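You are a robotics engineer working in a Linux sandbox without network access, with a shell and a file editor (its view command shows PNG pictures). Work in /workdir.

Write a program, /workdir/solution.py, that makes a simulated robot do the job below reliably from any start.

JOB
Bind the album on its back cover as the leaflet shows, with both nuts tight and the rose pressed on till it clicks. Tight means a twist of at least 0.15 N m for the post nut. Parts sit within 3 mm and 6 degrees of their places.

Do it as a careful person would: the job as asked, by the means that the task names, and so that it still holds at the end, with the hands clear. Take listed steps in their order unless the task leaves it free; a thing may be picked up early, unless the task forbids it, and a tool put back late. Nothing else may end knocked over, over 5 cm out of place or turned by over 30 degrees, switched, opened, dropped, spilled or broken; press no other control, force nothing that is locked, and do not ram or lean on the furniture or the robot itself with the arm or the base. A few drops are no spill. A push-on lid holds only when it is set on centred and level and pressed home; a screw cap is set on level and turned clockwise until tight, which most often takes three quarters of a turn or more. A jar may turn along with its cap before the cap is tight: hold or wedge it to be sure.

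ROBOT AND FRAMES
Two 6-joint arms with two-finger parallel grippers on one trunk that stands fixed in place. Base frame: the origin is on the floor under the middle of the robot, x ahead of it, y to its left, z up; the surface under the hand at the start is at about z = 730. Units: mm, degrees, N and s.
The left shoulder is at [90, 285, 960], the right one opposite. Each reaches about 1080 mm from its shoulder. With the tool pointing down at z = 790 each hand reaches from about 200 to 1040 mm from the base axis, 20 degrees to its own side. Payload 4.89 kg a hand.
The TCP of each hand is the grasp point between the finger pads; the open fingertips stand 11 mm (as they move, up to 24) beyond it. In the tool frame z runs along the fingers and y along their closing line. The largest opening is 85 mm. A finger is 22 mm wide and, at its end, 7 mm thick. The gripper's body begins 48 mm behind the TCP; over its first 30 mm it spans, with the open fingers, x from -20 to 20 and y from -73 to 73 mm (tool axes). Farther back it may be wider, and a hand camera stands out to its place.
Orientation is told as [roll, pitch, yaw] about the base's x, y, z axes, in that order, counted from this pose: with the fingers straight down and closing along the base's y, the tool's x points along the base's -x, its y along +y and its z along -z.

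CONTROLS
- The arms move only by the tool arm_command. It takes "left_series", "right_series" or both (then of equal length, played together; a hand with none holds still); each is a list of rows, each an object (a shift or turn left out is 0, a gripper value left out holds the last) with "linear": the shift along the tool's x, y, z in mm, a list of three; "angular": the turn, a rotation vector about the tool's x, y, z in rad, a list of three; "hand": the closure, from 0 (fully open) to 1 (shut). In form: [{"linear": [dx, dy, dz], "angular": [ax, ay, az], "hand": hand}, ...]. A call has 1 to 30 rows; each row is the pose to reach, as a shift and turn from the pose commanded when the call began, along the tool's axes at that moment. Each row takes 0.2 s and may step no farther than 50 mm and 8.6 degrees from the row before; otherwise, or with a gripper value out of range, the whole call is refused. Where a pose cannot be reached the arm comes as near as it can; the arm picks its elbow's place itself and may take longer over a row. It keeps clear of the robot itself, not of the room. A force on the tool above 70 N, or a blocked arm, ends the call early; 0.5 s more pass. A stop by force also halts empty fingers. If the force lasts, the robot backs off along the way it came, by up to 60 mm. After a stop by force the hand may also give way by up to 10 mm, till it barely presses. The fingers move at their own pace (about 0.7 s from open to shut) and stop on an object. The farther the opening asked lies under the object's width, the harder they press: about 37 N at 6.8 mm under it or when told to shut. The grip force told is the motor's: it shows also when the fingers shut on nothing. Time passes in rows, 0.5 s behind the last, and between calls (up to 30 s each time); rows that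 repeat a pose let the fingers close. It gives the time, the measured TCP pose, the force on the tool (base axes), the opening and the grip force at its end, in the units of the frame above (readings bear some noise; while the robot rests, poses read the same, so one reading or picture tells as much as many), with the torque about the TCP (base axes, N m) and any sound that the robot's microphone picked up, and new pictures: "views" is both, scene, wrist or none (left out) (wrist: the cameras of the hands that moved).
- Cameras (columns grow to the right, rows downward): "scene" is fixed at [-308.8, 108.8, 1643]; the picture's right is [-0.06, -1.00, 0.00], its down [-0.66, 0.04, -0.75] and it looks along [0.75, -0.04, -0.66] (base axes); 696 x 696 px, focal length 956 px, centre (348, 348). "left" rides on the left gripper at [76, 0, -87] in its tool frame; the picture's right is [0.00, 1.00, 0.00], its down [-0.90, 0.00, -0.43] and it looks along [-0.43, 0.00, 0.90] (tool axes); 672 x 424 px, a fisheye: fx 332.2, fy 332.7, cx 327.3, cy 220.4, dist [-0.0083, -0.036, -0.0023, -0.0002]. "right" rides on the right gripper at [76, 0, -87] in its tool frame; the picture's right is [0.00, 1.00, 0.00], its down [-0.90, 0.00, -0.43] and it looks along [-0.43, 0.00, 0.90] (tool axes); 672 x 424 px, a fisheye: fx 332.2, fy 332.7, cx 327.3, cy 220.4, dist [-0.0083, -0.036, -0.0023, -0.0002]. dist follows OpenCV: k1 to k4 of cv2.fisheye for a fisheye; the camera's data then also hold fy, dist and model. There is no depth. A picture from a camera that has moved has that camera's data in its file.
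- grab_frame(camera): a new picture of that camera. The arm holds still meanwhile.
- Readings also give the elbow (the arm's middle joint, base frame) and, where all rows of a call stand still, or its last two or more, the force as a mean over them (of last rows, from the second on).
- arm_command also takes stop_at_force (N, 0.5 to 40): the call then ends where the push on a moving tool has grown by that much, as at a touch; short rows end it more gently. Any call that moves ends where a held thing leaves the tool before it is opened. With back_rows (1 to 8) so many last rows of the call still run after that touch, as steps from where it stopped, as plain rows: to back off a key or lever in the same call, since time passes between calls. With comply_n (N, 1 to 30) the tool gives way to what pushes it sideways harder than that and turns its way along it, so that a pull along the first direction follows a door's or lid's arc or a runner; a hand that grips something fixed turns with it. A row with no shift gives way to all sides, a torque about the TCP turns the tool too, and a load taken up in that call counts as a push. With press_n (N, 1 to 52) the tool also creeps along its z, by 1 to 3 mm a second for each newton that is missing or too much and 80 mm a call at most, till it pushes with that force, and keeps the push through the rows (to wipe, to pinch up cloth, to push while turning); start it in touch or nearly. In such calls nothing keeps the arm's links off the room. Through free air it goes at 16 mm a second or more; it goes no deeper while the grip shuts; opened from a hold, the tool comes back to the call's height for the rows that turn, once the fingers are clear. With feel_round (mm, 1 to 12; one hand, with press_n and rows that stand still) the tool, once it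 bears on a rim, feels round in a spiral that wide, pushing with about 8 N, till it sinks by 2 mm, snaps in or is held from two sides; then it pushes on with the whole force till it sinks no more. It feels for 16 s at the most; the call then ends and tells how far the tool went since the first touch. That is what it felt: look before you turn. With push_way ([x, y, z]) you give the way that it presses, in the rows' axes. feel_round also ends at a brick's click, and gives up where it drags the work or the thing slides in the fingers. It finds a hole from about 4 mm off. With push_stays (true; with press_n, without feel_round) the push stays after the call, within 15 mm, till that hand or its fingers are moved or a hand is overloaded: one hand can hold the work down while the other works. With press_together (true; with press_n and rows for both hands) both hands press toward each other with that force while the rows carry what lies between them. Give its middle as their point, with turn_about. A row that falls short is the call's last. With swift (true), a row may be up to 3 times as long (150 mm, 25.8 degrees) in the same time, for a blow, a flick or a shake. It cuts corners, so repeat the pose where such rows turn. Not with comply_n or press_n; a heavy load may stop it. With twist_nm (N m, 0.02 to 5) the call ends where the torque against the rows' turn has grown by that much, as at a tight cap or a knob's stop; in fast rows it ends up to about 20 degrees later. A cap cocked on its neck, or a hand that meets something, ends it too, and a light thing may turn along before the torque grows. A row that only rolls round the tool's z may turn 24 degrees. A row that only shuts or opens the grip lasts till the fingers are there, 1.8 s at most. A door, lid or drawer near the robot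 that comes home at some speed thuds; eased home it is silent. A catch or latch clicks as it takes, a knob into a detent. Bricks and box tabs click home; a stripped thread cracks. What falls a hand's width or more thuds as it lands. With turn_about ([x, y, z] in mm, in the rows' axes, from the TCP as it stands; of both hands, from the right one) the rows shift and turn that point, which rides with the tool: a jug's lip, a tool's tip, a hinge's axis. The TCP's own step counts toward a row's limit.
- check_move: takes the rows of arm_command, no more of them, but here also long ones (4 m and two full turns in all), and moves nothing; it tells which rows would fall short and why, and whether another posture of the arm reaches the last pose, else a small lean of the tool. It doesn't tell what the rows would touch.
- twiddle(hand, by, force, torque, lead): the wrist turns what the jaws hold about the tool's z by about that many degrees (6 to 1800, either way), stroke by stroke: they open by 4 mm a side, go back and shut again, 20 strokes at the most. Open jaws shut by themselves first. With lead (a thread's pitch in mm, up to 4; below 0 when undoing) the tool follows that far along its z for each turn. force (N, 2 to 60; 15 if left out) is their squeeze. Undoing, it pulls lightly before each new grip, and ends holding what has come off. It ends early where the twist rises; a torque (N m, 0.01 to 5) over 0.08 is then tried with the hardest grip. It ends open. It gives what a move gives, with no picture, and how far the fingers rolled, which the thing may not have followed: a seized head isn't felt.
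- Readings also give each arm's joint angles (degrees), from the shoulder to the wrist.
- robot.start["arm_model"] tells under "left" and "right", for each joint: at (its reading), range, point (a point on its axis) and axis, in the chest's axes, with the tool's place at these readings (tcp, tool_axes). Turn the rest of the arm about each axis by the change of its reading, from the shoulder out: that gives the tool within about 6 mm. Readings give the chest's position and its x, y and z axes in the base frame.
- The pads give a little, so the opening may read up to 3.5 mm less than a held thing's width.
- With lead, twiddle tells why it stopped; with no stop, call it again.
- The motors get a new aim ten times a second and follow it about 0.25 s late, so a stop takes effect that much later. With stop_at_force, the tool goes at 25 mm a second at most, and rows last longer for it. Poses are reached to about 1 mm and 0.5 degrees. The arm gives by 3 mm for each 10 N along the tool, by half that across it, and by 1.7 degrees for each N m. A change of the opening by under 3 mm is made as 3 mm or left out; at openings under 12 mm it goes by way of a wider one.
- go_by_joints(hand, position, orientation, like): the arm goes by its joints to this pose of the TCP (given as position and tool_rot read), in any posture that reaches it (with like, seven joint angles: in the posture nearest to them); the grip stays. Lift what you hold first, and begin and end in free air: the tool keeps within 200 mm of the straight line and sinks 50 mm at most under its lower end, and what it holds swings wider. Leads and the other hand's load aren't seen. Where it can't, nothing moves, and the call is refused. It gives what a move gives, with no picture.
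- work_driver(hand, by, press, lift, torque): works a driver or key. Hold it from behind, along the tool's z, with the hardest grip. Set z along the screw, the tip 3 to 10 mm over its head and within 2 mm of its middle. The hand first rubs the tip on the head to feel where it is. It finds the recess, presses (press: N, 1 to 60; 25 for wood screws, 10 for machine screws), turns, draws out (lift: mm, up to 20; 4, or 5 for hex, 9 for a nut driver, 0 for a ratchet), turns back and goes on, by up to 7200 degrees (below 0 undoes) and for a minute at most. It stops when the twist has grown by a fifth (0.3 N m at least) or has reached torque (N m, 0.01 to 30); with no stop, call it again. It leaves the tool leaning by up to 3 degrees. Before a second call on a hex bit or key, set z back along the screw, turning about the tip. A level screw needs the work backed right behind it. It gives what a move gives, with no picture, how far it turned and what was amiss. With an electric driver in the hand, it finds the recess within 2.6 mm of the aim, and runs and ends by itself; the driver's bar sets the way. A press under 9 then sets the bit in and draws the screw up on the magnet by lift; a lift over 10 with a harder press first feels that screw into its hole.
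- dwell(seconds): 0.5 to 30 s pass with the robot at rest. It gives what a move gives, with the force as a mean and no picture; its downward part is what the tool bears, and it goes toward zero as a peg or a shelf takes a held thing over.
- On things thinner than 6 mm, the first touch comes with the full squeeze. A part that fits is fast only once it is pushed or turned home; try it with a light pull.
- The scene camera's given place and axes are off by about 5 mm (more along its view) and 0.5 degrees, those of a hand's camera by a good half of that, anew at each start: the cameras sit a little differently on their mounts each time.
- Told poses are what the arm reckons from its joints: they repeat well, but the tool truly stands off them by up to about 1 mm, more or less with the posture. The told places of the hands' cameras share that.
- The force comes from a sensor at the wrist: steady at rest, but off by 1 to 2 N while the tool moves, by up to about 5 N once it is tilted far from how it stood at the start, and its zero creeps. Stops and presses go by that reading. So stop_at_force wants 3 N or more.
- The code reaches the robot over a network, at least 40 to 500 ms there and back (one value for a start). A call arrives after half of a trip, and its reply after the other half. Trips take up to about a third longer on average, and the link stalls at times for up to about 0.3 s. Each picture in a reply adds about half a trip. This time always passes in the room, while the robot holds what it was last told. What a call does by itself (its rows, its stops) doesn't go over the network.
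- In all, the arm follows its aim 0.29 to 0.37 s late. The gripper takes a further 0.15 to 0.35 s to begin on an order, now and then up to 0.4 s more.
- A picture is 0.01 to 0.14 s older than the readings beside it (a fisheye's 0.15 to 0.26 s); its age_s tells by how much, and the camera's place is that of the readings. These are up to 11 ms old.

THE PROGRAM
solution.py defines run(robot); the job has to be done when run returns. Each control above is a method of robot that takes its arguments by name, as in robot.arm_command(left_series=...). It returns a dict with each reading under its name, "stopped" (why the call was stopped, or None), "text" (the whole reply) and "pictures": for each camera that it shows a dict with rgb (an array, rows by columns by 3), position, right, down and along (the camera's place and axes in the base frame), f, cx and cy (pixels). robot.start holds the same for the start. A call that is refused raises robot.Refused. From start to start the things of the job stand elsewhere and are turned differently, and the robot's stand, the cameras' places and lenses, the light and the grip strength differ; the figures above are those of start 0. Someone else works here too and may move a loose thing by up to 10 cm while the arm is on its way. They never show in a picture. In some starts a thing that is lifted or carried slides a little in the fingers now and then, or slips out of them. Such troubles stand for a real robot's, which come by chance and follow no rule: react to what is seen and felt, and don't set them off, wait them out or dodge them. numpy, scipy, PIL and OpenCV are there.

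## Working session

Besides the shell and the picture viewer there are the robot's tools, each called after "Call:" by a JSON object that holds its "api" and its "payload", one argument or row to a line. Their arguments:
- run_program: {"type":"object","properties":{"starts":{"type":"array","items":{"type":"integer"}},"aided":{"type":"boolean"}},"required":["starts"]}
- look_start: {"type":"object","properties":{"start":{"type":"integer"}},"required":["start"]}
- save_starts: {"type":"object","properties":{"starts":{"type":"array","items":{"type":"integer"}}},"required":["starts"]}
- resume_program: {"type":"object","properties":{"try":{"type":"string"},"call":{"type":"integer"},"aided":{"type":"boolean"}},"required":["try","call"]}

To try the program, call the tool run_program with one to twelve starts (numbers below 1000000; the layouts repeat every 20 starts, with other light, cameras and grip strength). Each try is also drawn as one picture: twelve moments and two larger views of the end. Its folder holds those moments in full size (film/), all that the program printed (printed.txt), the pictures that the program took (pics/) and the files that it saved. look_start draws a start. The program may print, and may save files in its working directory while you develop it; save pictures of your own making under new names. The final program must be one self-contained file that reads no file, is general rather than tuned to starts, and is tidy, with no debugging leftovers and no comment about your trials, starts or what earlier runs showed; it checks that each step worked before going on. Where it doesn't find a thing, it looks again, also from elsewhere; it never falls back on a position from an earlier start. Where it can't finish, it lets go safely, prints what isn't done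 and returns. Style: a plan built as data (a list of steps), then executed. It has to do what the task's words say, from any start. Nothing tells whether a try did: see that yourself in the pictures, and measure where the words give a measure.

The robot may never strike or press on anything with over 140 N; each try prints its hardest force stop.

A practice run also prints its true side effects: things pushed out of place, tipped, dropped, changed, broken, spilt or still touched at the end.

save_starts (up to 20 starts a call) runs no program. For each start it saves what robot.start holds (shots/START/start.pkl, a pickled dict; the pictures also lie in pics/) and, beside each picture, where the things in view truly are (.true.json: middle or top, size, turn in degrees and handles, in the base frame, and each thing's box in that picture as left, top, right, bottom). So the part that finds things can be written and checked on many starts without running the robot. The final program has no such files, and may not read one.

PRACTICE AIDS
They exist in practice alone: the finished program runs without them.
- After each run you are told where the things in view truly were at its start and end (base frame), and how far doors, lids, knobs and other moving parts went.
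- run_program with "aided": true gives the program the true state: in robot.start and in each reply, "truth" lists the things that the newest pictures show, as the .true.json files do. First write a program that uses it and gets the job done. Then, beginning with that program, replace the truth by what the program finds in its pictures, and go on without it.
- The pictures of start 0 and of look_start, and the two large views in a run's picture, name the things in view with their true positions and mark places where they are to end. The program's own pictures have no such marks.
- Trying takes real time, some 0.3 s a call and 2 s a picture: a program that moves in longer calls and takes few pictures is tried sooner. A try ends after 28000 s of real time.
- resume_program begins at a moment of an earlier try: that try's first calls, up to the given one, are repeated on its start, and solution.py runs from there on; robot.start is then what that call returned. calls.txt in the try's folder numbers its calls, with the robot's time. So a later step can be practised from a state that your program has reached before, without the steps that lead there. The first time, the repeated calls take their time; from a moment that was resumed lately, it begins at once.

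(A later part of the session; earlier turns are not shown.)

Call:
{"api": "run_program", "payload": {
  "starts": [51,52,53,54,55,56,57,58,59,61,63,65]
}}

```text
start 51: the program ran to its end; ended at 989 s after 358 calls; force stops 0; side effects: none; picture: runs/015_start51/film.png
truly, at the start (base frame, mm): green album page middle [580.0, -207.0, 742.0], turned -81.0 degrees; spine spacer middle [550.0, -330.0, 740.0], turned -86.0 degrees; yellow album page middle [389.0, -816.0, 742.0], turned 9.0 degrees; spine spacer middle [624.0, -560.0, 740.0], turned 174.0 degrees; pink album page middle [575.0, -700.0, 742.0], turned 94.0 degrees; spine spacer middle [340.0, -324.0, 740.0], turned 107.0 degrees; blue album page middle [435.0, -205.0, 742.0], turned -93.0 degrees; spine spacer middle [431.0, -596.0, 740.0], turned 71.0 degrees; front cover middle [370.0, -480.0, 742.0], turned -89.0 degrees; post nut middle [322.0, -174.0, 742.0], turned -124.0 degrees; post nut middle [338.0, -235.0, 742.0], turned -156.0 degrees; cover rose middle [524.0, -595.0, 745.0], turned 141.0 degrees; back cover middle [500.0, -480.0, 767.0], turned -90.0 degrees; album project board middle [470.0, -480.0, 735.0], turned -90.0 degrees
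truly, at the end (base frame, mm): green album page middle [501.0, -480.0, 746.0], turned -90.0 degrees; spine spacer middle [501.0, -424.0, 770.0], turned -90.0 degrees; yellow album page middle [502.0, -481.0, 757.0], turned -90.0 degrees; spine spacer middle [501.0, -424.0, 758.0], turned -90.0 degrees; pink album page middle [501.0, -481.0, 768.0], turned -90.0 degrees; spine spacer middle [500.0, -424.0, 781.0], turned 90.0 degrees; blue album page middle [501.0, -481.0, 780.0], turned -90.0 degrees; spine spacer middle [501.0, -424.0, 747.0], turned 90.0 degrees; front cover middle [501.0, -480.0, 792.0], turned -90.0 degrees; post nut middle [470.0, -424.0, 795.0], turned 169.0 degrees; post nut middle [532.0, -424.0, 795.0], turned 150.0 degrees; cover rose middle [527.0, -526.0, 798.0], turned -91.0 degrees; back cover middle [501.0, -481.0, 767.0], turned -90.0 degrees; album project board middle [470.0, -481.0, 735.0], turned -90.0 degrees; album leaflet middle [806.0, -502.0, 863.0], turned -80.0 degrees
[36] put on the green page: stopped in row 5 (right hand): the held thing left the tool; the commanded pose is now the measured one
[197] put on the fourth spacer: stopped in row 8 (right hand): the held thing left the tool; the commanded pose is now the measured one
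[206] put on the fourth spacer: the right hand fell short
[207] put on the fourth spacer: the right hand fell short
[356] The album is bound.

start 52: the program ran to its end; ended at 337 s after 169 calls; force stops 0; side effects: none; picture: runs/015_start52/film.png
truly, at the start (base frame, mm): green album page middle [577.0, 378.0, 742.0], turned 125.0 degrees; spine spacer middle [693.0, 226.0, 740.0], turned -41.0 degrees; yellow album page middle [904.0, -185.0, 742.0], turned 27.0 degrees; spine spacer middle [702.0, 173.0, 740.0], turned -36.0 degrees; pink album page middle [1026.0, -86.0, 742.0], turned -44.0 degrees; spine spacer middle [594.0, 127.0, 740.0], turned -48.0 degrees; blue album page middle [523.0, 233.0, 742.0], turned -48.0 degrees; spine spacer middle [771.0, -122.0, 740.0], turned 140.0 degrees; front cover middle [672.0, -7.0, 742.0], turned -44.0 degrees; post nut middle [396.0, 216.0, 742.0], turned -15.0 degrees; post nut middle [447.0, 160.0, 742.0], turned 21.0 degrees; cover rose middle [924.0, -37.0, 745.0], turned -139.0 degrees; album project board middle [742.0, 64.0, 735.0], turned -45.0 degrees; back cover middle [764.0, 85.0, 767.0], turned -45.0 degrees
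truly, at the end (base frame, mm): green album page middle [763.0, 85.0, 746.0], turned -45.0 degrees; spine spacer middle [724.0, 126.0, 747.0], turned -45.0 degrees; yellow album page middle [763.0, 85.0, 757.0], turned -45.0 degrees; spine spacer middle [702.0, 173.0, 740.0], turned -36.0 degrees; pink album page middle [1050.0, -54.0, 742.0], turned -39.0 degrees; spine spacer middle [723.0, 125.0, 758.0], turned -45.0 degrees; blue album page middle [523.0, 233.0, 742.0], turned -48.0 degrees; spine spacer middle [771.0, -122.0, 740.0], turned 140.0 degrees; front cover middle [672.0, -7.0, 742.0], turned -44.0 degrees; post nut middle [396.0, 216.0, 742.0], turned -15.0 degrees; post nut middle [447.0, 160.0, 742.0], turned 21.0 degrees; cover rose middle [924.0, -37.0, 745.0], turned -139.0 degrees
[129] put on the pink page: the fingers missed the pink page
[138] put on the pink page: the fingers missed the pink page
[147] put on the pink page: the fingers missed the pink page
[156] put on the pink page: the fingers missed the pink page
[165] put on the pink page: the fingers missed the pink page
[167] put on the pink page: the pink page is out of reach
[167] Not done: put on the pink page; put on the third spacer; put on the blue page; put on the fourth spacer; put on the front cover; set on the first nut; tighten t

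start 53: the program ran to its end; ended at 274 s after 103 calls; force stops 0; side effects: none; picture: runs/015_start53/film.png
truly, at the start (base frame, mm): green album page middle [574.0, 314.0, 742.0], turned -33.0 degrees; spine spacer middle [658.0, 191.0, 740.0], turned -41.0 degrees; yellow album page middle [877.0, -191.0, 742.0], turned -49.0 degrees; spine spacer middle [887.0, -12.0, 740.0], turned 126.0 degrees; pink album page middle [992.0, -101.0, 742.0], turned 117.0 degrees; spine spacer middle [519.0, 85.0, 740.0], turned -48.0 degrees; blue album page middle [488.0, 198.0, 742.0], turned -48.0 degrees; spine spacer middle [771.0, -120.0, 740.0], turned -39.0 degrees; front cover middle [623.0, -39.0, 742.0], turned 45.0 degrees; post nut middle [414.0, 145.0, 742.0], turned -45.0 degrees; post nut middle [366.0, 154.0, 742.0], turned -6.0 degrees; cover rose middle [822.0, -292.0, 745.0], turned -40.0 degrees; album project board middle [707.0, 28.0, 735.0], turned -45.0 degrees; back cover middle [728.0, 49.0, 767.0], turned -45.0 degrees
truly, at the end (base frame, mm): green album page middle [574.0, 314.0, 742.0], turned -33.0 degrees; spine spacer middle [658.0, 191.0, 740.0], turned -41.0 degrees; yellow album page middle [877.0, -191.0, 742.0], turned -49.0 degrees; spine spacer middle [887.0, -12.0, 740.0], turned 126.0 degrees; pink album page middle [992.0, -101.0, 742.0], turned 117.0 degrees; spine spacer middle [519.0, 85.0, 740.0], turned -48.0 degrees; blue album page middle [488.0, 198.0, 742.0], turned -48.0 degrees; spine spacer middle [771.0, -120.0, 740.0], turned -39.0 degrees; front cover middle [623.0, -39.0, 742.0], turned 45.0 degrees; post nut middle [414.0, 145.0, 742.0], turned -45.0 degrees; post nut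 middle [366.0, 154.0, 742.0], turned -6.0 degrees; cover rose middle [822.0, -292.0, 745.0], turned -40.0 degrees
[17] find the kit: the views of the back cover do not agree
[34] find the kit: the views of the back cover do not agree
[51] find the kit: the views of the back cover do not agree
[68] find the kit: the views of the back cover do not agree
[85] find the kit: the views of the back cover do not agree
[102] find the kit: the views of the back cover do not agree
[102] Not done: find the kit; put on the green page; put on the first spacer; put on the yellow page; put on the second spacer; put on the pink page; put on the third

start 54: the program ran to its end; ended at 908 s after 321 calls; force stops 0; side effects: none; picture: runs/015_start54/film.png
truly, at the start (base frame, mm): green album page middle [556.0, -166.0, 742.0], turned -32.0 degrees; spine spacer middle [575.0, -279.0, 740.0], turned -91.0 degrees; yellow album page middle [385.0, -705.0, 742.0], turned -94.0 degrees; spine spacer middle [577.0, -484.0, 740.0], turned -30.0 degrees; pink album page middle [546.0, -701.0, 742.0], turned -3.0 degrees; spine spacer middle [360.0, -280.0, 740.0], turned -93.0 degrees; blue album page middle [385.0, -155.0, 742.0], turned -93.0 degrees; spine spacer middle [388.0, -574.0, 740.0], turned -110.0 degrees; front cover middle [320.0, -430.0, 742.0], turned -89.0 degrees; post nut middle [282.0, -218.0, 742.0], turned -17.0 degrees; post nut middle [277.0, -94.0, 742.0], turned 39.0 degrees; cover rose middle [281.0, -659.0, 745.0], turned 134.0 degrees; back cover middle [450.0, -430.0, 767.0], turned -90.0 degrees; album project board middle [420.0, -430.0, 735.0], turned -90.0 degrees; folded yellow t-shirt middle [455.0, -955.0, 761.0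], turned -89.0 degrees; folded yellow t-shirt middle [465.0, -950.0, 740.0], turned -91.0 degrees
truly, at the end (base frame, mm): green album page middle [450.0, -430.0, 746.0], turned -90.0 degrees; spine spacer middle [451.0, -373.0, 747.0], turned -90.0 degrees; yellow album page middle [451.0, -429.0, 757.0], turned -90.0 degrees; spine spacer middle [451.0, -373.0, 781.0], turned -90.0 degrees; pink album page middle [452.0, -429.0, 768.0], turned -90.0 degrees; spine spacer middle [451.0, -373.0, 758.0], turned -90.0 degrees; blue album page middle [451.0, -429.0, 780.0], turned -90.0 degrees; spine spacer middle [452.0, -373.0, 770.0], turned -90.0 degrees; front cover middle [450.0, -429.0, 792.0], turned -90.0 degrees; post nut middle [420.0, -373.0, 795.0], turned -62.0 degrees; post nut middle [482.0, -373.0, 795.0], turned -29.0 degrees; cover rose middle [476.0, -475.0, 798.0], turned -90.0 degrees; back cover middle [451.0, -430.0, 767.0], turned -90.0 degrees; album project board middle [420.0, -430.0, 735.0], turned -90.0 degrees; album leaflet middle [799.0, -433.0, 863.0], turned -95.0 degrees
[319] The album is bound.

start 55: the program ran to its end; ended at 1020 s after 396 calls; force stops 0; side effects: none; picture: runs/015_start55/film.png
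truly, at the start (base frame, mm): green album page middle [571.0, 209.0, 742.0], turned -102.0 degrees; spine spacer middle [658.0, 49.0, 740.0], turned -41.0 degrees; yellow album page middle [877.0, -332.0, 742.0], turned -49.0 degrees; spine spacer middle [863.0, 43.0, 734.0], turned 12.0 degrees; pink album page middle [969.0, -240.0, 742.0], turned -43.0 degrees; spine spacer middle [559.0, -50.0, 740.0], turned -48.0 degrees; blue album page middle [488.0, 57.0, 742.0], turned -48.0 degrees; spine spacer middle [771.0, -262.0, 740.0], turned -39.0 degrees; front cover middle [665.0, -227.0, 742.0], turned 31.0 degrees; post nut middle [361.0, 16.0, 742.0], turned 10.0 degrees; post nut middle [474.0, -45.0, 742.0], turned -158.0 degrees; cover rose middle [772.0, -363.0, 745.0], turned -111.0 degrees; album project board middle [707.0, -113.0, 735.0], turned -45.0 degrees; back cover middle [728.0, -92.0, 767.0], turned -45.0 degrees; album leaflet middle [935.0, 182.0, 863.0], turned -44.0 degrees
truly, at the end (base frame, mm): green album page middle [728.0, -92.0, 746.0], turned -45.0 degrees; spine spacer middle [688.0, -52.0, 758.0], turned -44.0 degrees; yellow album page middle [730.0, -90.0, 757.0], turned -44.0 degrees; spine spacer middle [688.0, -52.0, 781.0], turned -45.0 degrees; pink album page middle [728.0, -92.0, 768.0], turned -45.0 degrees; spine spacer middle [688.0, -52.0, 770.0], turned -45.0 degrees; blue album page middle [729.0, -91.0, 780.0], turned -45.0 degrees; spine spacer middle [688.0, -52.0, 747.0], turned -45.0 degrees; front cover middle [729.0, -92.0, 792.0], turned -45.0 degrees; post nut middle [666.0, -73.0, 795.0], turned -9.0 degrees; post nut middle [710.0, -29.0, 795.0], turned 179.0 degrees; cover rose middle [780.0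, -106.0, 798.0], turned -45.0 degrees
[394] The album is bound.

start 56: the program ran to its end; ended at 980 s after 399 calls; force stops 0; side effects: none; picture: runs/015_start56/film.png
truly, at the start (base frame, mm): green album page middle [606.0, 240.0, 742.0], turned 25.0 degrees; spine spacer middle [658.0, 120.0, 740.0], turned -41.0 degrees; yellow album page middle [877.0, -262.0, 742.0], turned -49.0 degrees; spine spacer middle [882.0, 4.0, 740.0], turned -10.0 degrees; pink album page middle [993.0, -163.0, 742.0], turned 98.0 degrees; spine spacer middle [559.0, 21.0, 740.0], turned -48.0 degrees; blue album page middle [457.0, 152.0, 742.0], turned 140.0 degrees; spine spacer middle [778.0, -161.0, 740.0], turned 58.0 degrees; front cover middle [636.0, -113.0, 742.0], turned -44.0 degrees; post nut middle [385.0, 101.0, 742.0], turned 1.0 degrees; post nut middle [456.0, 32.0, 742.0], turned -45.0 degrees; cover rose middle [803.0, -353.0, 745.0], turned -64.0 degrees; album project board middle [707.0, -42.0, 735.0], turned -45.0 degrees; back cover middle [728.0, -21.0, 767.0], turned -45.0 degrees
truly, at the end (base frame, mm): green album page middle [730.0, -21.0, 746.0], turned -44.0 degrees; spine spacer middle [689.0, 18.0, 758.0], turned -44.0 degrees; yellow album page middle [730.0, -21.0, 757.0], turned -44.0 degrees; spine spacer middle [689.0, 18.0, 781.0], turned -45.0 degrees; pink album page middle [730.0, -21.0, 768.0], turned -45.0 degrees; spine spacer middle [689.0, 19.0, 770.0], turned -45.0 degrees; blue album page middle [729.0, -22.0, 780.0], turned -45.0 degrees; spine spacer middle [689.0, 19.0, 747.0], turned 136.0 degrees; front cover middle [729.0, -22.0, 792.0], turned -45.0 degrees; post nut middle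 [711.0, 40.0, 795.0], turned -42.0 degrees; post nut middle [667.0, -4.0, 795.0], turned -77.0 degrees; cover rose middle [780.0, -36.0, 798.0], turned -45.0 degrees
[203] put on the third spacer: the spacer sticks on the posts
[397] The album is bound.

start 57: the program ran to its end; ended at 545 s after 292 calls; force stops 0; side effects: none; picture: runs/015_start57/film.png
truly, at the start (base frame, mm): green album page middle [619.0, 233.0, 742.0], turned 107.0 degrees; spine spacer middle [693.0, 85.0, 740.0], turned -41.0 degrees; yellow album page middle [912.0, -297.0, 742.0], turned -49.0 degrees; spine spacer middle [896.0, 3.0, 740.0], turned 71.0 degrees; pink album page middle [990.0, -144.0, 742.0], turned -18.0 degrees; spine spacer middle [594.0, -14.0, 740.0], turned -48.0 degrees; blue album page middle [523.0, 92.0, 742.0], turned -48.0 degrees; spine spacer middle [745.0, -230.0, 740.0], turned 151.0 degrees; front cover middle [672.0, -148.0, 742.0], turned -44.0 degrees; post nut middle [450.0, 2.0, 742.0], turned -180.0 degrees; post nut middle [518.0, -35.0, 742.0], turned 124.0 degrees; cover rose middle [798.0, -353.0, 745.0], turned 18.0 degrees; album project board middle [742.0, -78.0, 735.0], turned -45.0 degrees; back cover middle [764.0, -57.0, 767.0], turned -45.0 degrees; album leaflet middle [952.0, 232.0, 863.0], turned -49.0 degrees
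truly, at the end (base frame, mm): green album page middle [764.0, -55.0, 746.0], turned -45.0 degrees; spine spacer middle [722.0, -16.0, 747.0], turned -45.0 degrees; yellow album page middle [763.0, -56.0, 757.0], turned -45.0 degrees; spine spacer middle [723.0, -17.0, 781.0], turned 135.0 degrees; pink album page middle [763.0, -56.0, 768.0], turned -45.0 degrees; spine spacer middle [722.0, -16.0, 758.0], turned -45.0 degrees; blue album page middle [763.0, -56.0, 779.0], turned -45.0 degrees; spine spacer middle [723.0, -17.0, 769.0], turned 135.0 degrees; front cover middle [763.0, -56.0, 791.0], turned -45.0 degrees; post nut middle [558.0, -22.0, 747.0], turned -165.0 degrees; post nut middle [518.0, -35.0, 742.0], turned 124.0 degrees; cover rose middle [798.0, -353.0, 745.0], turned 18.0 degrees
[281] tighten the first nut: the nut is not seen on its post
[283] tighten the first nut: the nut is not seen on its post
[285] tighten the first nut: the nut is not seen on its post
[287] tighten the first nut: the nut is not seen on its post
[289] tighten the first nut: the nut is not seen on its post
[291] tighten the first nut: the nut is not seen on its post
[291] Not done: tighten the first nut; set on the second nut; tighten the second nut; press on the rose

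start 58: the program ran to its end; ended at 847 s after 326 calls; force stops 0; side effects: none; picture: runs/015_start58/film.png
truly, at the start (base frame, mm): green album page middle [585.0, -183.0, 742.0], turned -63.0 degrees; spine spacer middle [550.0, -330.0, 740.0], turned -86.0 degrees; yellow album page middle [435.0, -755.0, 742.0], turned -94.0 degrees; spine spacer middle [645.0, -580.0, 739.0], turned 113.0 degrees; pink album page middle [570.0, -785.0, 742.0], turned 84.0 degrees; spine spacer middle [410.0, -330.0, 740.0], turned -93.0 degrees; blue album page middle [435.0, -205.0, 742.0], turned -93.0 degrees; spine spacer middle [420.0, -609.0, 740.0], turned 156.0 degrees; front cover middle [370.0, -480.0, 742.0], turned -89.0 degrees; post nut middle [319.0, -202.0, 742.0], turned -63.0 degrees; post nut middle [325.0, -274.0, 742.0], turned -8.0 degrees; cover rose middle [311.0, -599.0, 745.0], turned -39.0 degrees; back cover middle [500.0, -480.0, 767.0], turned -90.0 degrees; album project board middle [470.0, -480.0, 735.0], turned -90.0 degrees; album leaflet middle [834.0, -429.0, 863.0], turned -97.0 degrees
truly, at the end (base frame, mm): green album page middle [500.0, -480.0, 746.0], turned -91.0 degrees; spine spacer middle [501.0, -424.0, 747.0], turned -90.0 degrees; yellow album page middle [500.0, -480.0, 757.0], turned -91.0 degrees; spine spacer middle [500.0, -423.0, 758.0], turned 89.0 degrees; pink album page middle [500.0, -480.0, 768.0], turned -91.0 degrees; spine spacer middle [502.0, -423.0, 781.0], turned -91.0 degrees; blue album page middle [501.0, -480.0, 780.0], turned -90.0 degrees; spine spacer middle [501.0, -423.0, 770.0], turned -90.0 degrees; front cover middle [501.0, -480.0, 792.0], turned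 -90.0 degrees; post nut middle [470.0, -423.0, 795.0], turned -122.0 degrees; post nut middle [532.0, -424.0, 795.0], turned -44.0 degrees; cover rose middle [527.0, -526.0, 798.0], turned -90.0 degrees; back cover middle [501.0, -481.0, 767.0], turned -90.0 degrees; album project board middle [470.0, -480.0, 735.0], turned -90.0 degrees; album leaflet middle [834.0, -429.0, 863.0], turned -97.0 degrees
[324] The album is bound.

start 59: the program ran to its end; ended at 313 s after 154 calls; force stops 0; side effects: none; picture: runs/015_start59/film.png
truly, at the start (base frame, mm): green album page middle [619.0, 284.0, 742.0], turned 107.0 degrees; spine spacer middle [667.0, 142.0, 740.0], turned 163.0 degrees; yellow album page middle [912.0, -226.0, 742.0], turned -49.0 degrees; spine spacer middle [857.0, 92.0, 740.0], turned -52.0 degrees; pink album page middle [1044.0, -107.0, 742.0], turned -41.0 degrees; spine spacer middle [594.0, 57.0, 740.0], turned -48.0 degrees; blue album page middle [523.0, 163.0, 742.0], turned -48.0 degrees; spine spacer middle [832.0, -148.0, 740.0], turned 156.0 degrees; front cover middle [683.0, -93.0, 742.0], turned -56.0 degrees; post nut middle [430.0, 141.0, 742.0], turned 58.0 degrees; post nut middle [477.0, 69.0, 742.0], turned -96.0 degrees; cover rose middle [926.0, -23.0, 745.0], turned -57.0 degrees; album project board middle [742.0, -7.0, 735.0], turned -45.0 degrees; back cover middle [764.0, 14.0, 767.0], turned -45.0 degrees
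truly, at the end (base frame, mm): green album page middle [764.0, 14.0, 746.0], turned -45.0 degrees; spine spacer middle [724.0, 55.0, 758.0], turned 135.0 degrees; yellow album page middle [764.0, 15.0, 757.0], turned -45.0 degrees; spine spacer middle [857.0, 92.0, 740.0], turned -52.0 degrees; pink album page middle [1057.0, -91.0, 741.0], turned -39.0 degrees; spine spacer middle [723.0, 56.0, 747.0], turned -45.0 degrees; blue album page middle [523.0, 163.0, 742.0], turned -48.0 degrees; spine spacer middle [832.0, -148.0, 740.0], turned 156.0 degrees; front cover middle [683.0, -93.0, 742.0], turned -56.0 degrees; post nut middle [430.0, 141.0, 742.0], turned 58.0 degrees; post nut middle [477.0, 69.0, 742.0], turned -96.0 degrees; cover rose middle [926.0, -23.0, 745.0], turned -56.0 degrees
[135] put on the pink page: the fingers missed the pink page
[144] put on the pink page: the fingers missed the pink page
[152] put on the pink page: the fingers met something over the pink page
[153] put on the pink page: the pink page is out of reach
[153] put on the pink page: the pink page is out of reach
[153] put on the pink page: the pink page is out of reach
[153] Not done: put on the pink page; put on the third spacer; put on the blue page; put on the fourth spacer; put on the front cover; set on the first nut; tighten t

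start 61: the program ran to its end; ended at 980 s after 368 calls; force stops 0; side effects: none; picture: runs/015_start61/film.png
truly, at the start (base frame, mm): green album page middle [549.0, 337.0, 742.0], turned 141.0 degrees; spine spacer middle [710.0, 270.0, 739.0], turned 89.0 degrees; yellow album page middle [877.0, -191.0, 742.0], turned -49.0 degrees; spine spacer middle [878.0, 92.0, 740.0], turned -77.0 degrees; pink album page middle [969.0, -99.0, 742.0], turned -43.0 degrees; spine spacer middle [516.0, 76.0, 740.0], turned 138.0 degrees; blue album page middle [488.0, 198.0, 742.0], turned -48.0 degrees; spine spacer middle [750.0, -125.0, 740.0], turned -39.0 degrees; front cover middle [636.0, -42.0, 742.0], turned -44.0 degrees; post nut middle [414.0, 145.0, 742.0], turned -45.0 degrees; post nut middle [453.0, 115.0, 742.0], turned -32.0 degrees; cover rose middle [755.0, -206.0, 745.0], turned 116.0 degrees; album project board middle [707.0, 28.0, 735.0], turned -45.0 degrees; back cover middle [728.0, 49.0, 767.0], turned -45.0 degrees; album leaflet middle [923.0, 339.0, 863.0], turned -42.0 degrees
truly, at the end (base frame, mm): green album page middle [729.0, 51.0, 747.0], turned -45.0 degrees; spine spacer middle [689.0, 91.0, 772.0], turned 135.0 degrees; yellow album page middle [729.0, 51.0, 759.0], turned -45.0 degrees; spine spacer middle [689.0, 91.0, 783.0], turned -45.0 degrees; pink album page middle [729.0, 51.0, 770.0], turned -45.0 degrees; spine spacer middle [690.0, 91.0, 760.0], turned 135.0 degrees; blue album page middle [728.0, 50.0, 782.0], turned -46.0 degrees; spine spacer middle [689.0, 92.0, 749.0], turned -45.0 degrees; front cover middle [728.0, 50.0, 793.0], turned -46.0 degrees; post nut middle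 [666.0, 68.0, 795.0], turned -67.0 degrees; post nut middle [710.0, 112.0, 798.0], turned -56.0 degrees; cover rose middle [778.0, 35.0, 801.0], turned -45.0 degrees
[365] The album is bound.

start 63: the program ran to its end; ended at 1082 s after 437 calls; force stops 0; side effects: none; picture: runs/015_start63/film.png
truly, at the start (base frame, mm): green album page middle [615.0, 184.0, 742.0], turned -42.0 degrees; spine spacer middle [646.0, 262.0, 734.0], turned -135.0 degrees; yellow album page middle [912.0, -297.0, 742.0], turned -49.0 degrees; spine spacer middle [944.0, -51.0, 740.0], turned -68.0 degrees; pink album page middle [1035.0, -201.0, 742.0], turned 63.0 degrees; spine spacer middle [382.0, 44.0, 738.0], turned 40.0 degrees; blue album page middle [523.0, 92.0, 742.0], turned -48.0 degrees; spine spacer middle [806.0, -226.0, 740.0], turned -39.0 degrees; front cover middle [672.0, -148.0, 742.0], turned -44.0 degrees; post nut middle [449.0, 39.0, 742.0], turned -45.0 degrees; post nut middle [506.0, -50.0, 742.0], turned 84.0 degrees; cover rose middle [823.0, -368.0, 745.0], turned -12.0 degrees; album leaflet middle [976.0, 204.0, 863.0], turned -55.0 degrees; album project board middle [742.0, -78.0, 735.0], turned -45.0 degrees; back cover middle [764.0, -57.0, 767.0], turned -45.0 degrees
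truly, at the end (base frame, mm): green album page middle [764.0, -57.0, 746.0], turned -45.0 degrees; spine spacer middle [724.0, -16.0, 770.0], turned -45.0 degrees; yellow album page middle [764.0, -56.0, 757.0], turned -45.0 degrees; spine spacer middle [724.0, -17.0, 781.0], turned -45.0 degrees; pink album page middle [765.0, -56.0, 768.0], turned -45.0 degrees; spine spacer middle [724.0, -16.0, 758.0], turned -45.0 degrees; blue album page middle [764.0, -57.0, 780.0], turned -45.0 degrees; spine spacer middle [723.0, -16.0, 747.0], turned -45.0 degrees; front cover middle [764.0, -56.0, 792.0], turned -45.0 degrees; post nut middle [702.0, -38.0, 795.0], turned -87.0 degrees; post nut middle [745.0, 6.0, 795.0], turned 58.0 degrees; cover rose middle [815.0, -70.0, 798.0], turned -45.0 degrees
truly, parts that move: door lever turns from 0 (shut) to 40 (open) degrees: -0 at the start, -0 to -0 on the way, -0 at the end
[234] put on the third spacer: the spacer sticks on the posts
[435] The album is bound.

start 65: the program ran to its end; ended at 1171 s after 581 calls; force stops 0; side effects: none; picture: runs/015_start65/film.png
truly, at the start (base frame, mm): green album page middle [544.0, -240.0, 742.0], turned 67.0 degrees; spine spacer middle [474.0, -362.0, 740.0], turned 78.0 degrees; yellow album page middle [385.0, -805.0, 742.0], turned -94.0 degrees; spine spacer middle [486.0, -635.0, 740.0], turned 78.0 degrees; pink album page middle [537.0, -831.0, 742.0], turned 50.0 degrees; spine spacer middle [253.0, -217.0, 738.0], turned -179.0 degrees; blue album page middle [385.0, -255.0, 742.0], turned -93.0 degrees; spine spacer middle [342.0, -645.0, 740.0], turned 104.0 degrees; front cover middle [320.0, -530.0, 742.0], turned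 -89.0 degrees; post nut middle [295.0, -240.0, 742.0], turned -90.0 degrees; post nut middle [295.0, -300.0, 742.0], turned -90.0 degrees; cover rose middle [497.0, -715.0, 745.0], turned -53.0 degrees; back cover middle [450.0, -530.0, 767.0], turned -90.0 degrees; album project board middle [420.0, -530.0, 735.0], turned -90.0 degrees; album leaflet middle [748.0, -529.0, 863.0], turned -85.0 degrees
truly, at the end (base frame, mm): green album page middle [449.0, -529.0, 746.0], turned -90.0 degrees; spine spacer middle [449.0, -471.0, 747.0], turned 90.0 degrees; yellow album page middle [449.0, -529.0, 757.0], turned -90.0 degrees; spine spacer middle [449.0, -472.0, 758.0], turned 90.0 degrees; pink album page middle [450.0, -529.0, 768.0], turned -90.0 degrees; spine spacer middle [450.0, -473.0, 781.0], turned 90.0 degrees; blue album page middle [449.0, -530.0, 779.0], turned -90.0 degrees; spine spacer middle [449.0, -473.0, 769.0], turned 90.0 degrees; front cover middle [450.0, -529.0, 791.0], turned -90.0 degrees; post nut middle [283.0, -209.0, 742.0], turned 135.0 degrees; post nut middle [295.0, -300.0, 742.0], turned -90.0 degrees; cover rose middle [497.0, -715.0, 745.0], turned -53.0 degrees; back cover middle [450.0, -529.0, 767.0], turned -90.0 degrees; album project board middle [420.0, -530.0, 735.0], turned -90.0 degrees; album leaflet middle [748.0, -529.0, 863.0], turned -85.0 degrees
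[233] set on the first nut: stopped in row 5 (right hand): the held thing left the tool; the commanded pose is now the measured one
[308] set on the first nut: the nut could not be taken
[378] set on the first nut: the nut could not be taken
[448] set on the first nut: the nut could not be taken
[516] set on the first nut: the nut could not be taken
[580] set on the first nut: the nut could not be taken
[580] Not done: set on the first nut; tighten the first nut; set on the second nut; tighten the second nut; press on the rose
```

```bash
cd /workdir && wc -l src/* && cat src/a_head.py src/b_kit.py
```

```text
   69 src/a_head.py
  129 src/b_kit.py
  231 src/c_vision.py
  135 src/d_arm.py
  597 src/e_job.py
 1161 total
"""Binds the post-bound album: stacks the sheets and spacers on the back cover's
posts, screws both nuts tight and presses the rose onto the front cover.

Units are mm, degrees and N. A pose is a 4 x 4 matrix in the base frame. A part's
own frame lies in the middle of its top face, with x away from the album's spine.
"""
from collections import namedtuple
from dataclasses import dataclass
from itertools import product

import cv2
import numpy as np
from numpy.linalg import inv, norm
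from scipy import fft, ndimage
from scipy.spatial.transform import Rotation


class Trouble(Exception):
    """A step did not go as it should."""


# ---------------------------------------------------------------- geometry

UP = np.array([0.0, 0.0, 1.0])


def frame(at=(0, 0, 0), turn=(0, 0, 0)):
    """The pose with this origin and this rotation vector."""
    pose = np.eye(4)
    pose[:3, :3] = cv2.Rodrigues(np.radians(np.array(turn, float)))[0]
    pose[:3, 3] = at
    return pose


def level(at, yaw):
    return frame(at, (0, 0, yaw))


def apply(pose, points):
    return np.asarray(points, float) @ pose[:3, :3].T + pose[:3, 3]


def raised(pose, height):
    return frame(height * UP) @ pose


def unit(vectors):
    return vectors / norm(vectors, axis=-1, keepdims=True)


def yaw_of(pose):
    return np.degrees(np.arctan2(pose[1, 0] - pose[0, 1], pose[0, 0] + pose[1, 1]))


def tilt_of(pose):
    return np.degrees(np.arccos(np.clip(pose[2, 2], -1, 1)))


def turn_of(pose):
    return Rotation.from_matrix(pose[:3, :3]).as_rotvec(degrees=True)


def apart(a, b):
    """Horizontal distance between two poses."""
    return norm(a[:2, 3] - b[:2, 3])


FINGERS_DOWN = frame(turn=(0, 180, 0))


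# ---------------------------------------------------------------- the kit

MAT_TOP = 736.0
MAT_DEPTH = 6.0
COVER_DEPTH = 3.5       # from the mat to where the fingers feel the back cover
MAT = (np.array([0.0, -30.0]), np.array([360.0, 160.0]))    # middle, half size (album's frame)
POSTS = np.array([[-57.0, 31.0, 0.0], [-57.0, -31.0, 0.0]])
POST_HEIGHT = 60.0
SPINE = (-57, 0)        # midway between the posts
PITCH = 1.0             # of the posts' thread
TIGHT = 0.22            # N m; the twist that the nuts are given
STUD_HEIGHT = 5.0

# Mixes of red, green and blue that fall where an edge is crossed outward.
WARM = (1.0, 0.0, -0.4)
LIGHT = (0.45, 0.45, 0.45)
CREAM = (0.5, 0.7, -0.5)
BROWN = (1.0, 0.0, -1.0)

Outline = namedtuple("Outline", "points normals mixes groups faint")


def outline(*edges, faint=()):
    """Gathers the samples of some edges; bright light may wipe out the faint ones."""
    rows = [row + (group, group >= len(edges))
            for group, edge in enumerate((*edges, *faint)) for row in edge]
    return Outline(*(np.array(column) for column in zip(*rows)))


def line(start, end, mix, step=3):
    """Samples of a straight edge whose outside lies to the right."""
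    start, run = np.array(start + (0,), float), np.subtract(end + (0,), start + (0,))
    count = int(norm(run) / step)
    return [(start + run * (k + 0.5) / count, np.cross(unit(run), UP), mix) for k in range(count)]


def arc(middle, radius, mix, angles=range(0, 360, 18)):
    """Samples of a round edge; a negative radius makes it a hole."""
    ways = [level((0, 0, 0), angle)[:3, 0] for angle in angles]
    return [(middle + radius * way, way, mix) for way in ways]


def petal(start, tip, end):
    """Samples of a third of an ellipse through three points of a petal's rim."""
    middle = np.add(start, end) - tip
    axes = np.array([tip - middle, np.subtract(end, start) / np.sqrt(3), UP])
    return [(middle + way @ axes, unit(np.cross(np.cross(UP, way) @ axes, UP)), mix)
            for _, way, mix in arc(middle, 1, CREAM, range(-60, 61, 12))]


def sheet_outline(tint, pale, photo):
    """tint falls from a sheet's paper to what it lies on, pale from its spine and photo to the paper."""
    spine = (line((-42, 48), (-64, 48), WARM) + line((-68, 44), (-68, -44), WARM)
             + line((-64, -48), (-42, -48), WARM))
    paper = [line((-38, -48), (64, -48), tint), line((68, -44), (68, 44), tint),
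             line((64, 48), (-38, 48), tint), line((-40, -46), (-40, 46), pale)]
    if photo:
        paper.append(line((18, -35), (60, -35), pale) + line((62, -33), (62, 33), pale)
                     + line((60, 35), (18, 35), pale))
    return outline(spine, *(arc(post, -3.5, WARM) for post in POSTS), faint=paper)


BACK_COVER = outline(line((-38, -48), (48, -48), BROWN), line((68, -28), (68, 28), BROWN),
                     line((48, 48), (-38, 48), BROWN), line((-68, 28), (-68, -28), WARM),
                     line((-40, -46), (-40, 46), LIGHT))
HOLDERS = outline(line((-76.4, -32), (-76.4, -55), WARM) + line((-75, -56.4), (-52, -56.4), WARM),
                  line((52, -56.4), (75, -56.4), WARM) + line((76.4, -55), (76.4, -32), WARM),
                  line((76.4, 32), (76.4, 55), WARM) + line((75, 56.4), (52, 56.4), WARM),
                  line((-52, 56.4), (-75, 56.4), WARM) + line((-76.4, 55), (-76.4, 32), WARM))
SPACER = outline(line((10, -45), (10, 45), WARM), line((8, 48), (-8, 48), WARM, 2),
                 line((-10, 45), (-10, -45), WARM), line((-8, -48), (8, -48), WARM, 2),
                 arc((0, 31, 0), -3.5, WARM), arc((0, -31, 0), -3.5, WARM))
NUT = outline(arc((0, 0, 0), 10.7, WARM, range(0, 360, 10)), arc((0, 0, 0), -3.1, WARM))
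ROSE = outline(petal((0.0, 17.0, -1.5), (-8.5, 17.3, 0.4), (-11.1, 12.0, 0.1))
               + petal((11.6, 13.5, -1.1), (8.2, 16.7, 1.2), (3.7, 16.6, 1.7))
               + petal((15.9, 0.6, -1.7), (16.6, 7.3, 1.0), (12.6, 9.5, 2.0))
               + petal((8.6, -14.2, 0.0), (14.7, -10.7, 1.6), (15.2, -6.6, 0.5))
               + petal((-4.9, -14.0, -1.0), (-0.6, -17.2, 1.4), (3.2, -14.9, 1.1))
               + petal((-14.8, -7.0, 0.6), (-13.0, -11.7, 0.8), (-9.0, -14.0, 1.1))
               + petal((-16.2, 6.8, 0.4), (-19.2, 1.7, 0.5), (-17.7, -2.6, 1.2)))


@dataclass(frozen=True, eq=False)
class Kind:
    """What is known about one kind of part."""
    name: str
    outline: Outline
    half: tuple         # half of its length and width
    depth: float        # from its frame down to its underside
    grip: tuple         # where the fingertips go
    widths: dict        # the grip's width for each turn of the hand about that point
    fitting: tuple      # the turns in which it can be put on the album
    repeat: int = 360   # the turn after which it looks the same
    guises: tuple = ()  # rotations that a first match of its outline may overlook

    @property
    def small(self):
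        """Too small for a picture to tell its height and tilt well."""
        return max(self.half) < 20

    def turns(self, reach):
        """The range of turns worth trying when its own is known to within reach."""
        return (-reach, reach + 1) if self.repeat > 1 else (0, 1)


def page(name, tint, pale, widths):
    return Kind(name, sheet_outline(tint, pale, True), (68, 48), 2, (2, 0, 1.2), widths, (0, 15, -15))


ANY_TURN = tuple(range(-165, 181, 15))
KINDS = {kind.name: kind for kind in (
    page("green page", (-0.5, 1.0, -0.5), (1, 0, 0), dict.fromkeys(range(-150, 181, 30), 26)),
    page("yellow page", (0.5, 0.5, -0.8), (0, 0, 1), dict.fromkeys(ANY_TURN, 26)),
    page("pink page", (1.0, -0.6, 0.0), (0, 1.3, 0), {0: 24, 180: 24, 90: 26, -90: 26}),
    page("blue page", (-0.7, 0.0, 1.0), (1, 0, 0), dict.fromkeys(ANY_TURN, 24)),
    Kind("front cover", sheet_outline((1.0, -0.6, -0.5), (0, 1, 0), False), (68, 48), 3, (6, -8, 1.2),
         {0: 20, 180: 20, 90: 44, -90: 44}, (0,)),
    Kind("spacer", SPACER, (10, 48), 9, (0, 0, -7.5), {90: 20, -90: 20}, (90, -90), 180,
         guises=((0, 20, 0), (0, -20, 0))),
    Kind("nut", NUT, (11, 11), 12, (0, 0, -9.5), dict.fromkeys(ANY_TURN, 22), ANY_TURN, 1),
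    Kind("rose", ROSE, (18, 18), 11, (0, 0, -9), dict.fromkeys(ANY_TURN, 31), ANY_TURN,
         guises=tuple((0, 0, 360 * k / 7) for k in range(1, 7))),
)}


# The colour of each sheet's paper, measured against its cream spine.
SHADES = {"back cover": (1, 0.75, 0.67), "front cover": (1, 0.43, 0.6), "green page": (0.6, 1, 0.63),
          "yellow page": (1, 1, 0.6), "pink page": (1, 0.77, 1), "blue page": (0.38, 0.65, 1)}
```

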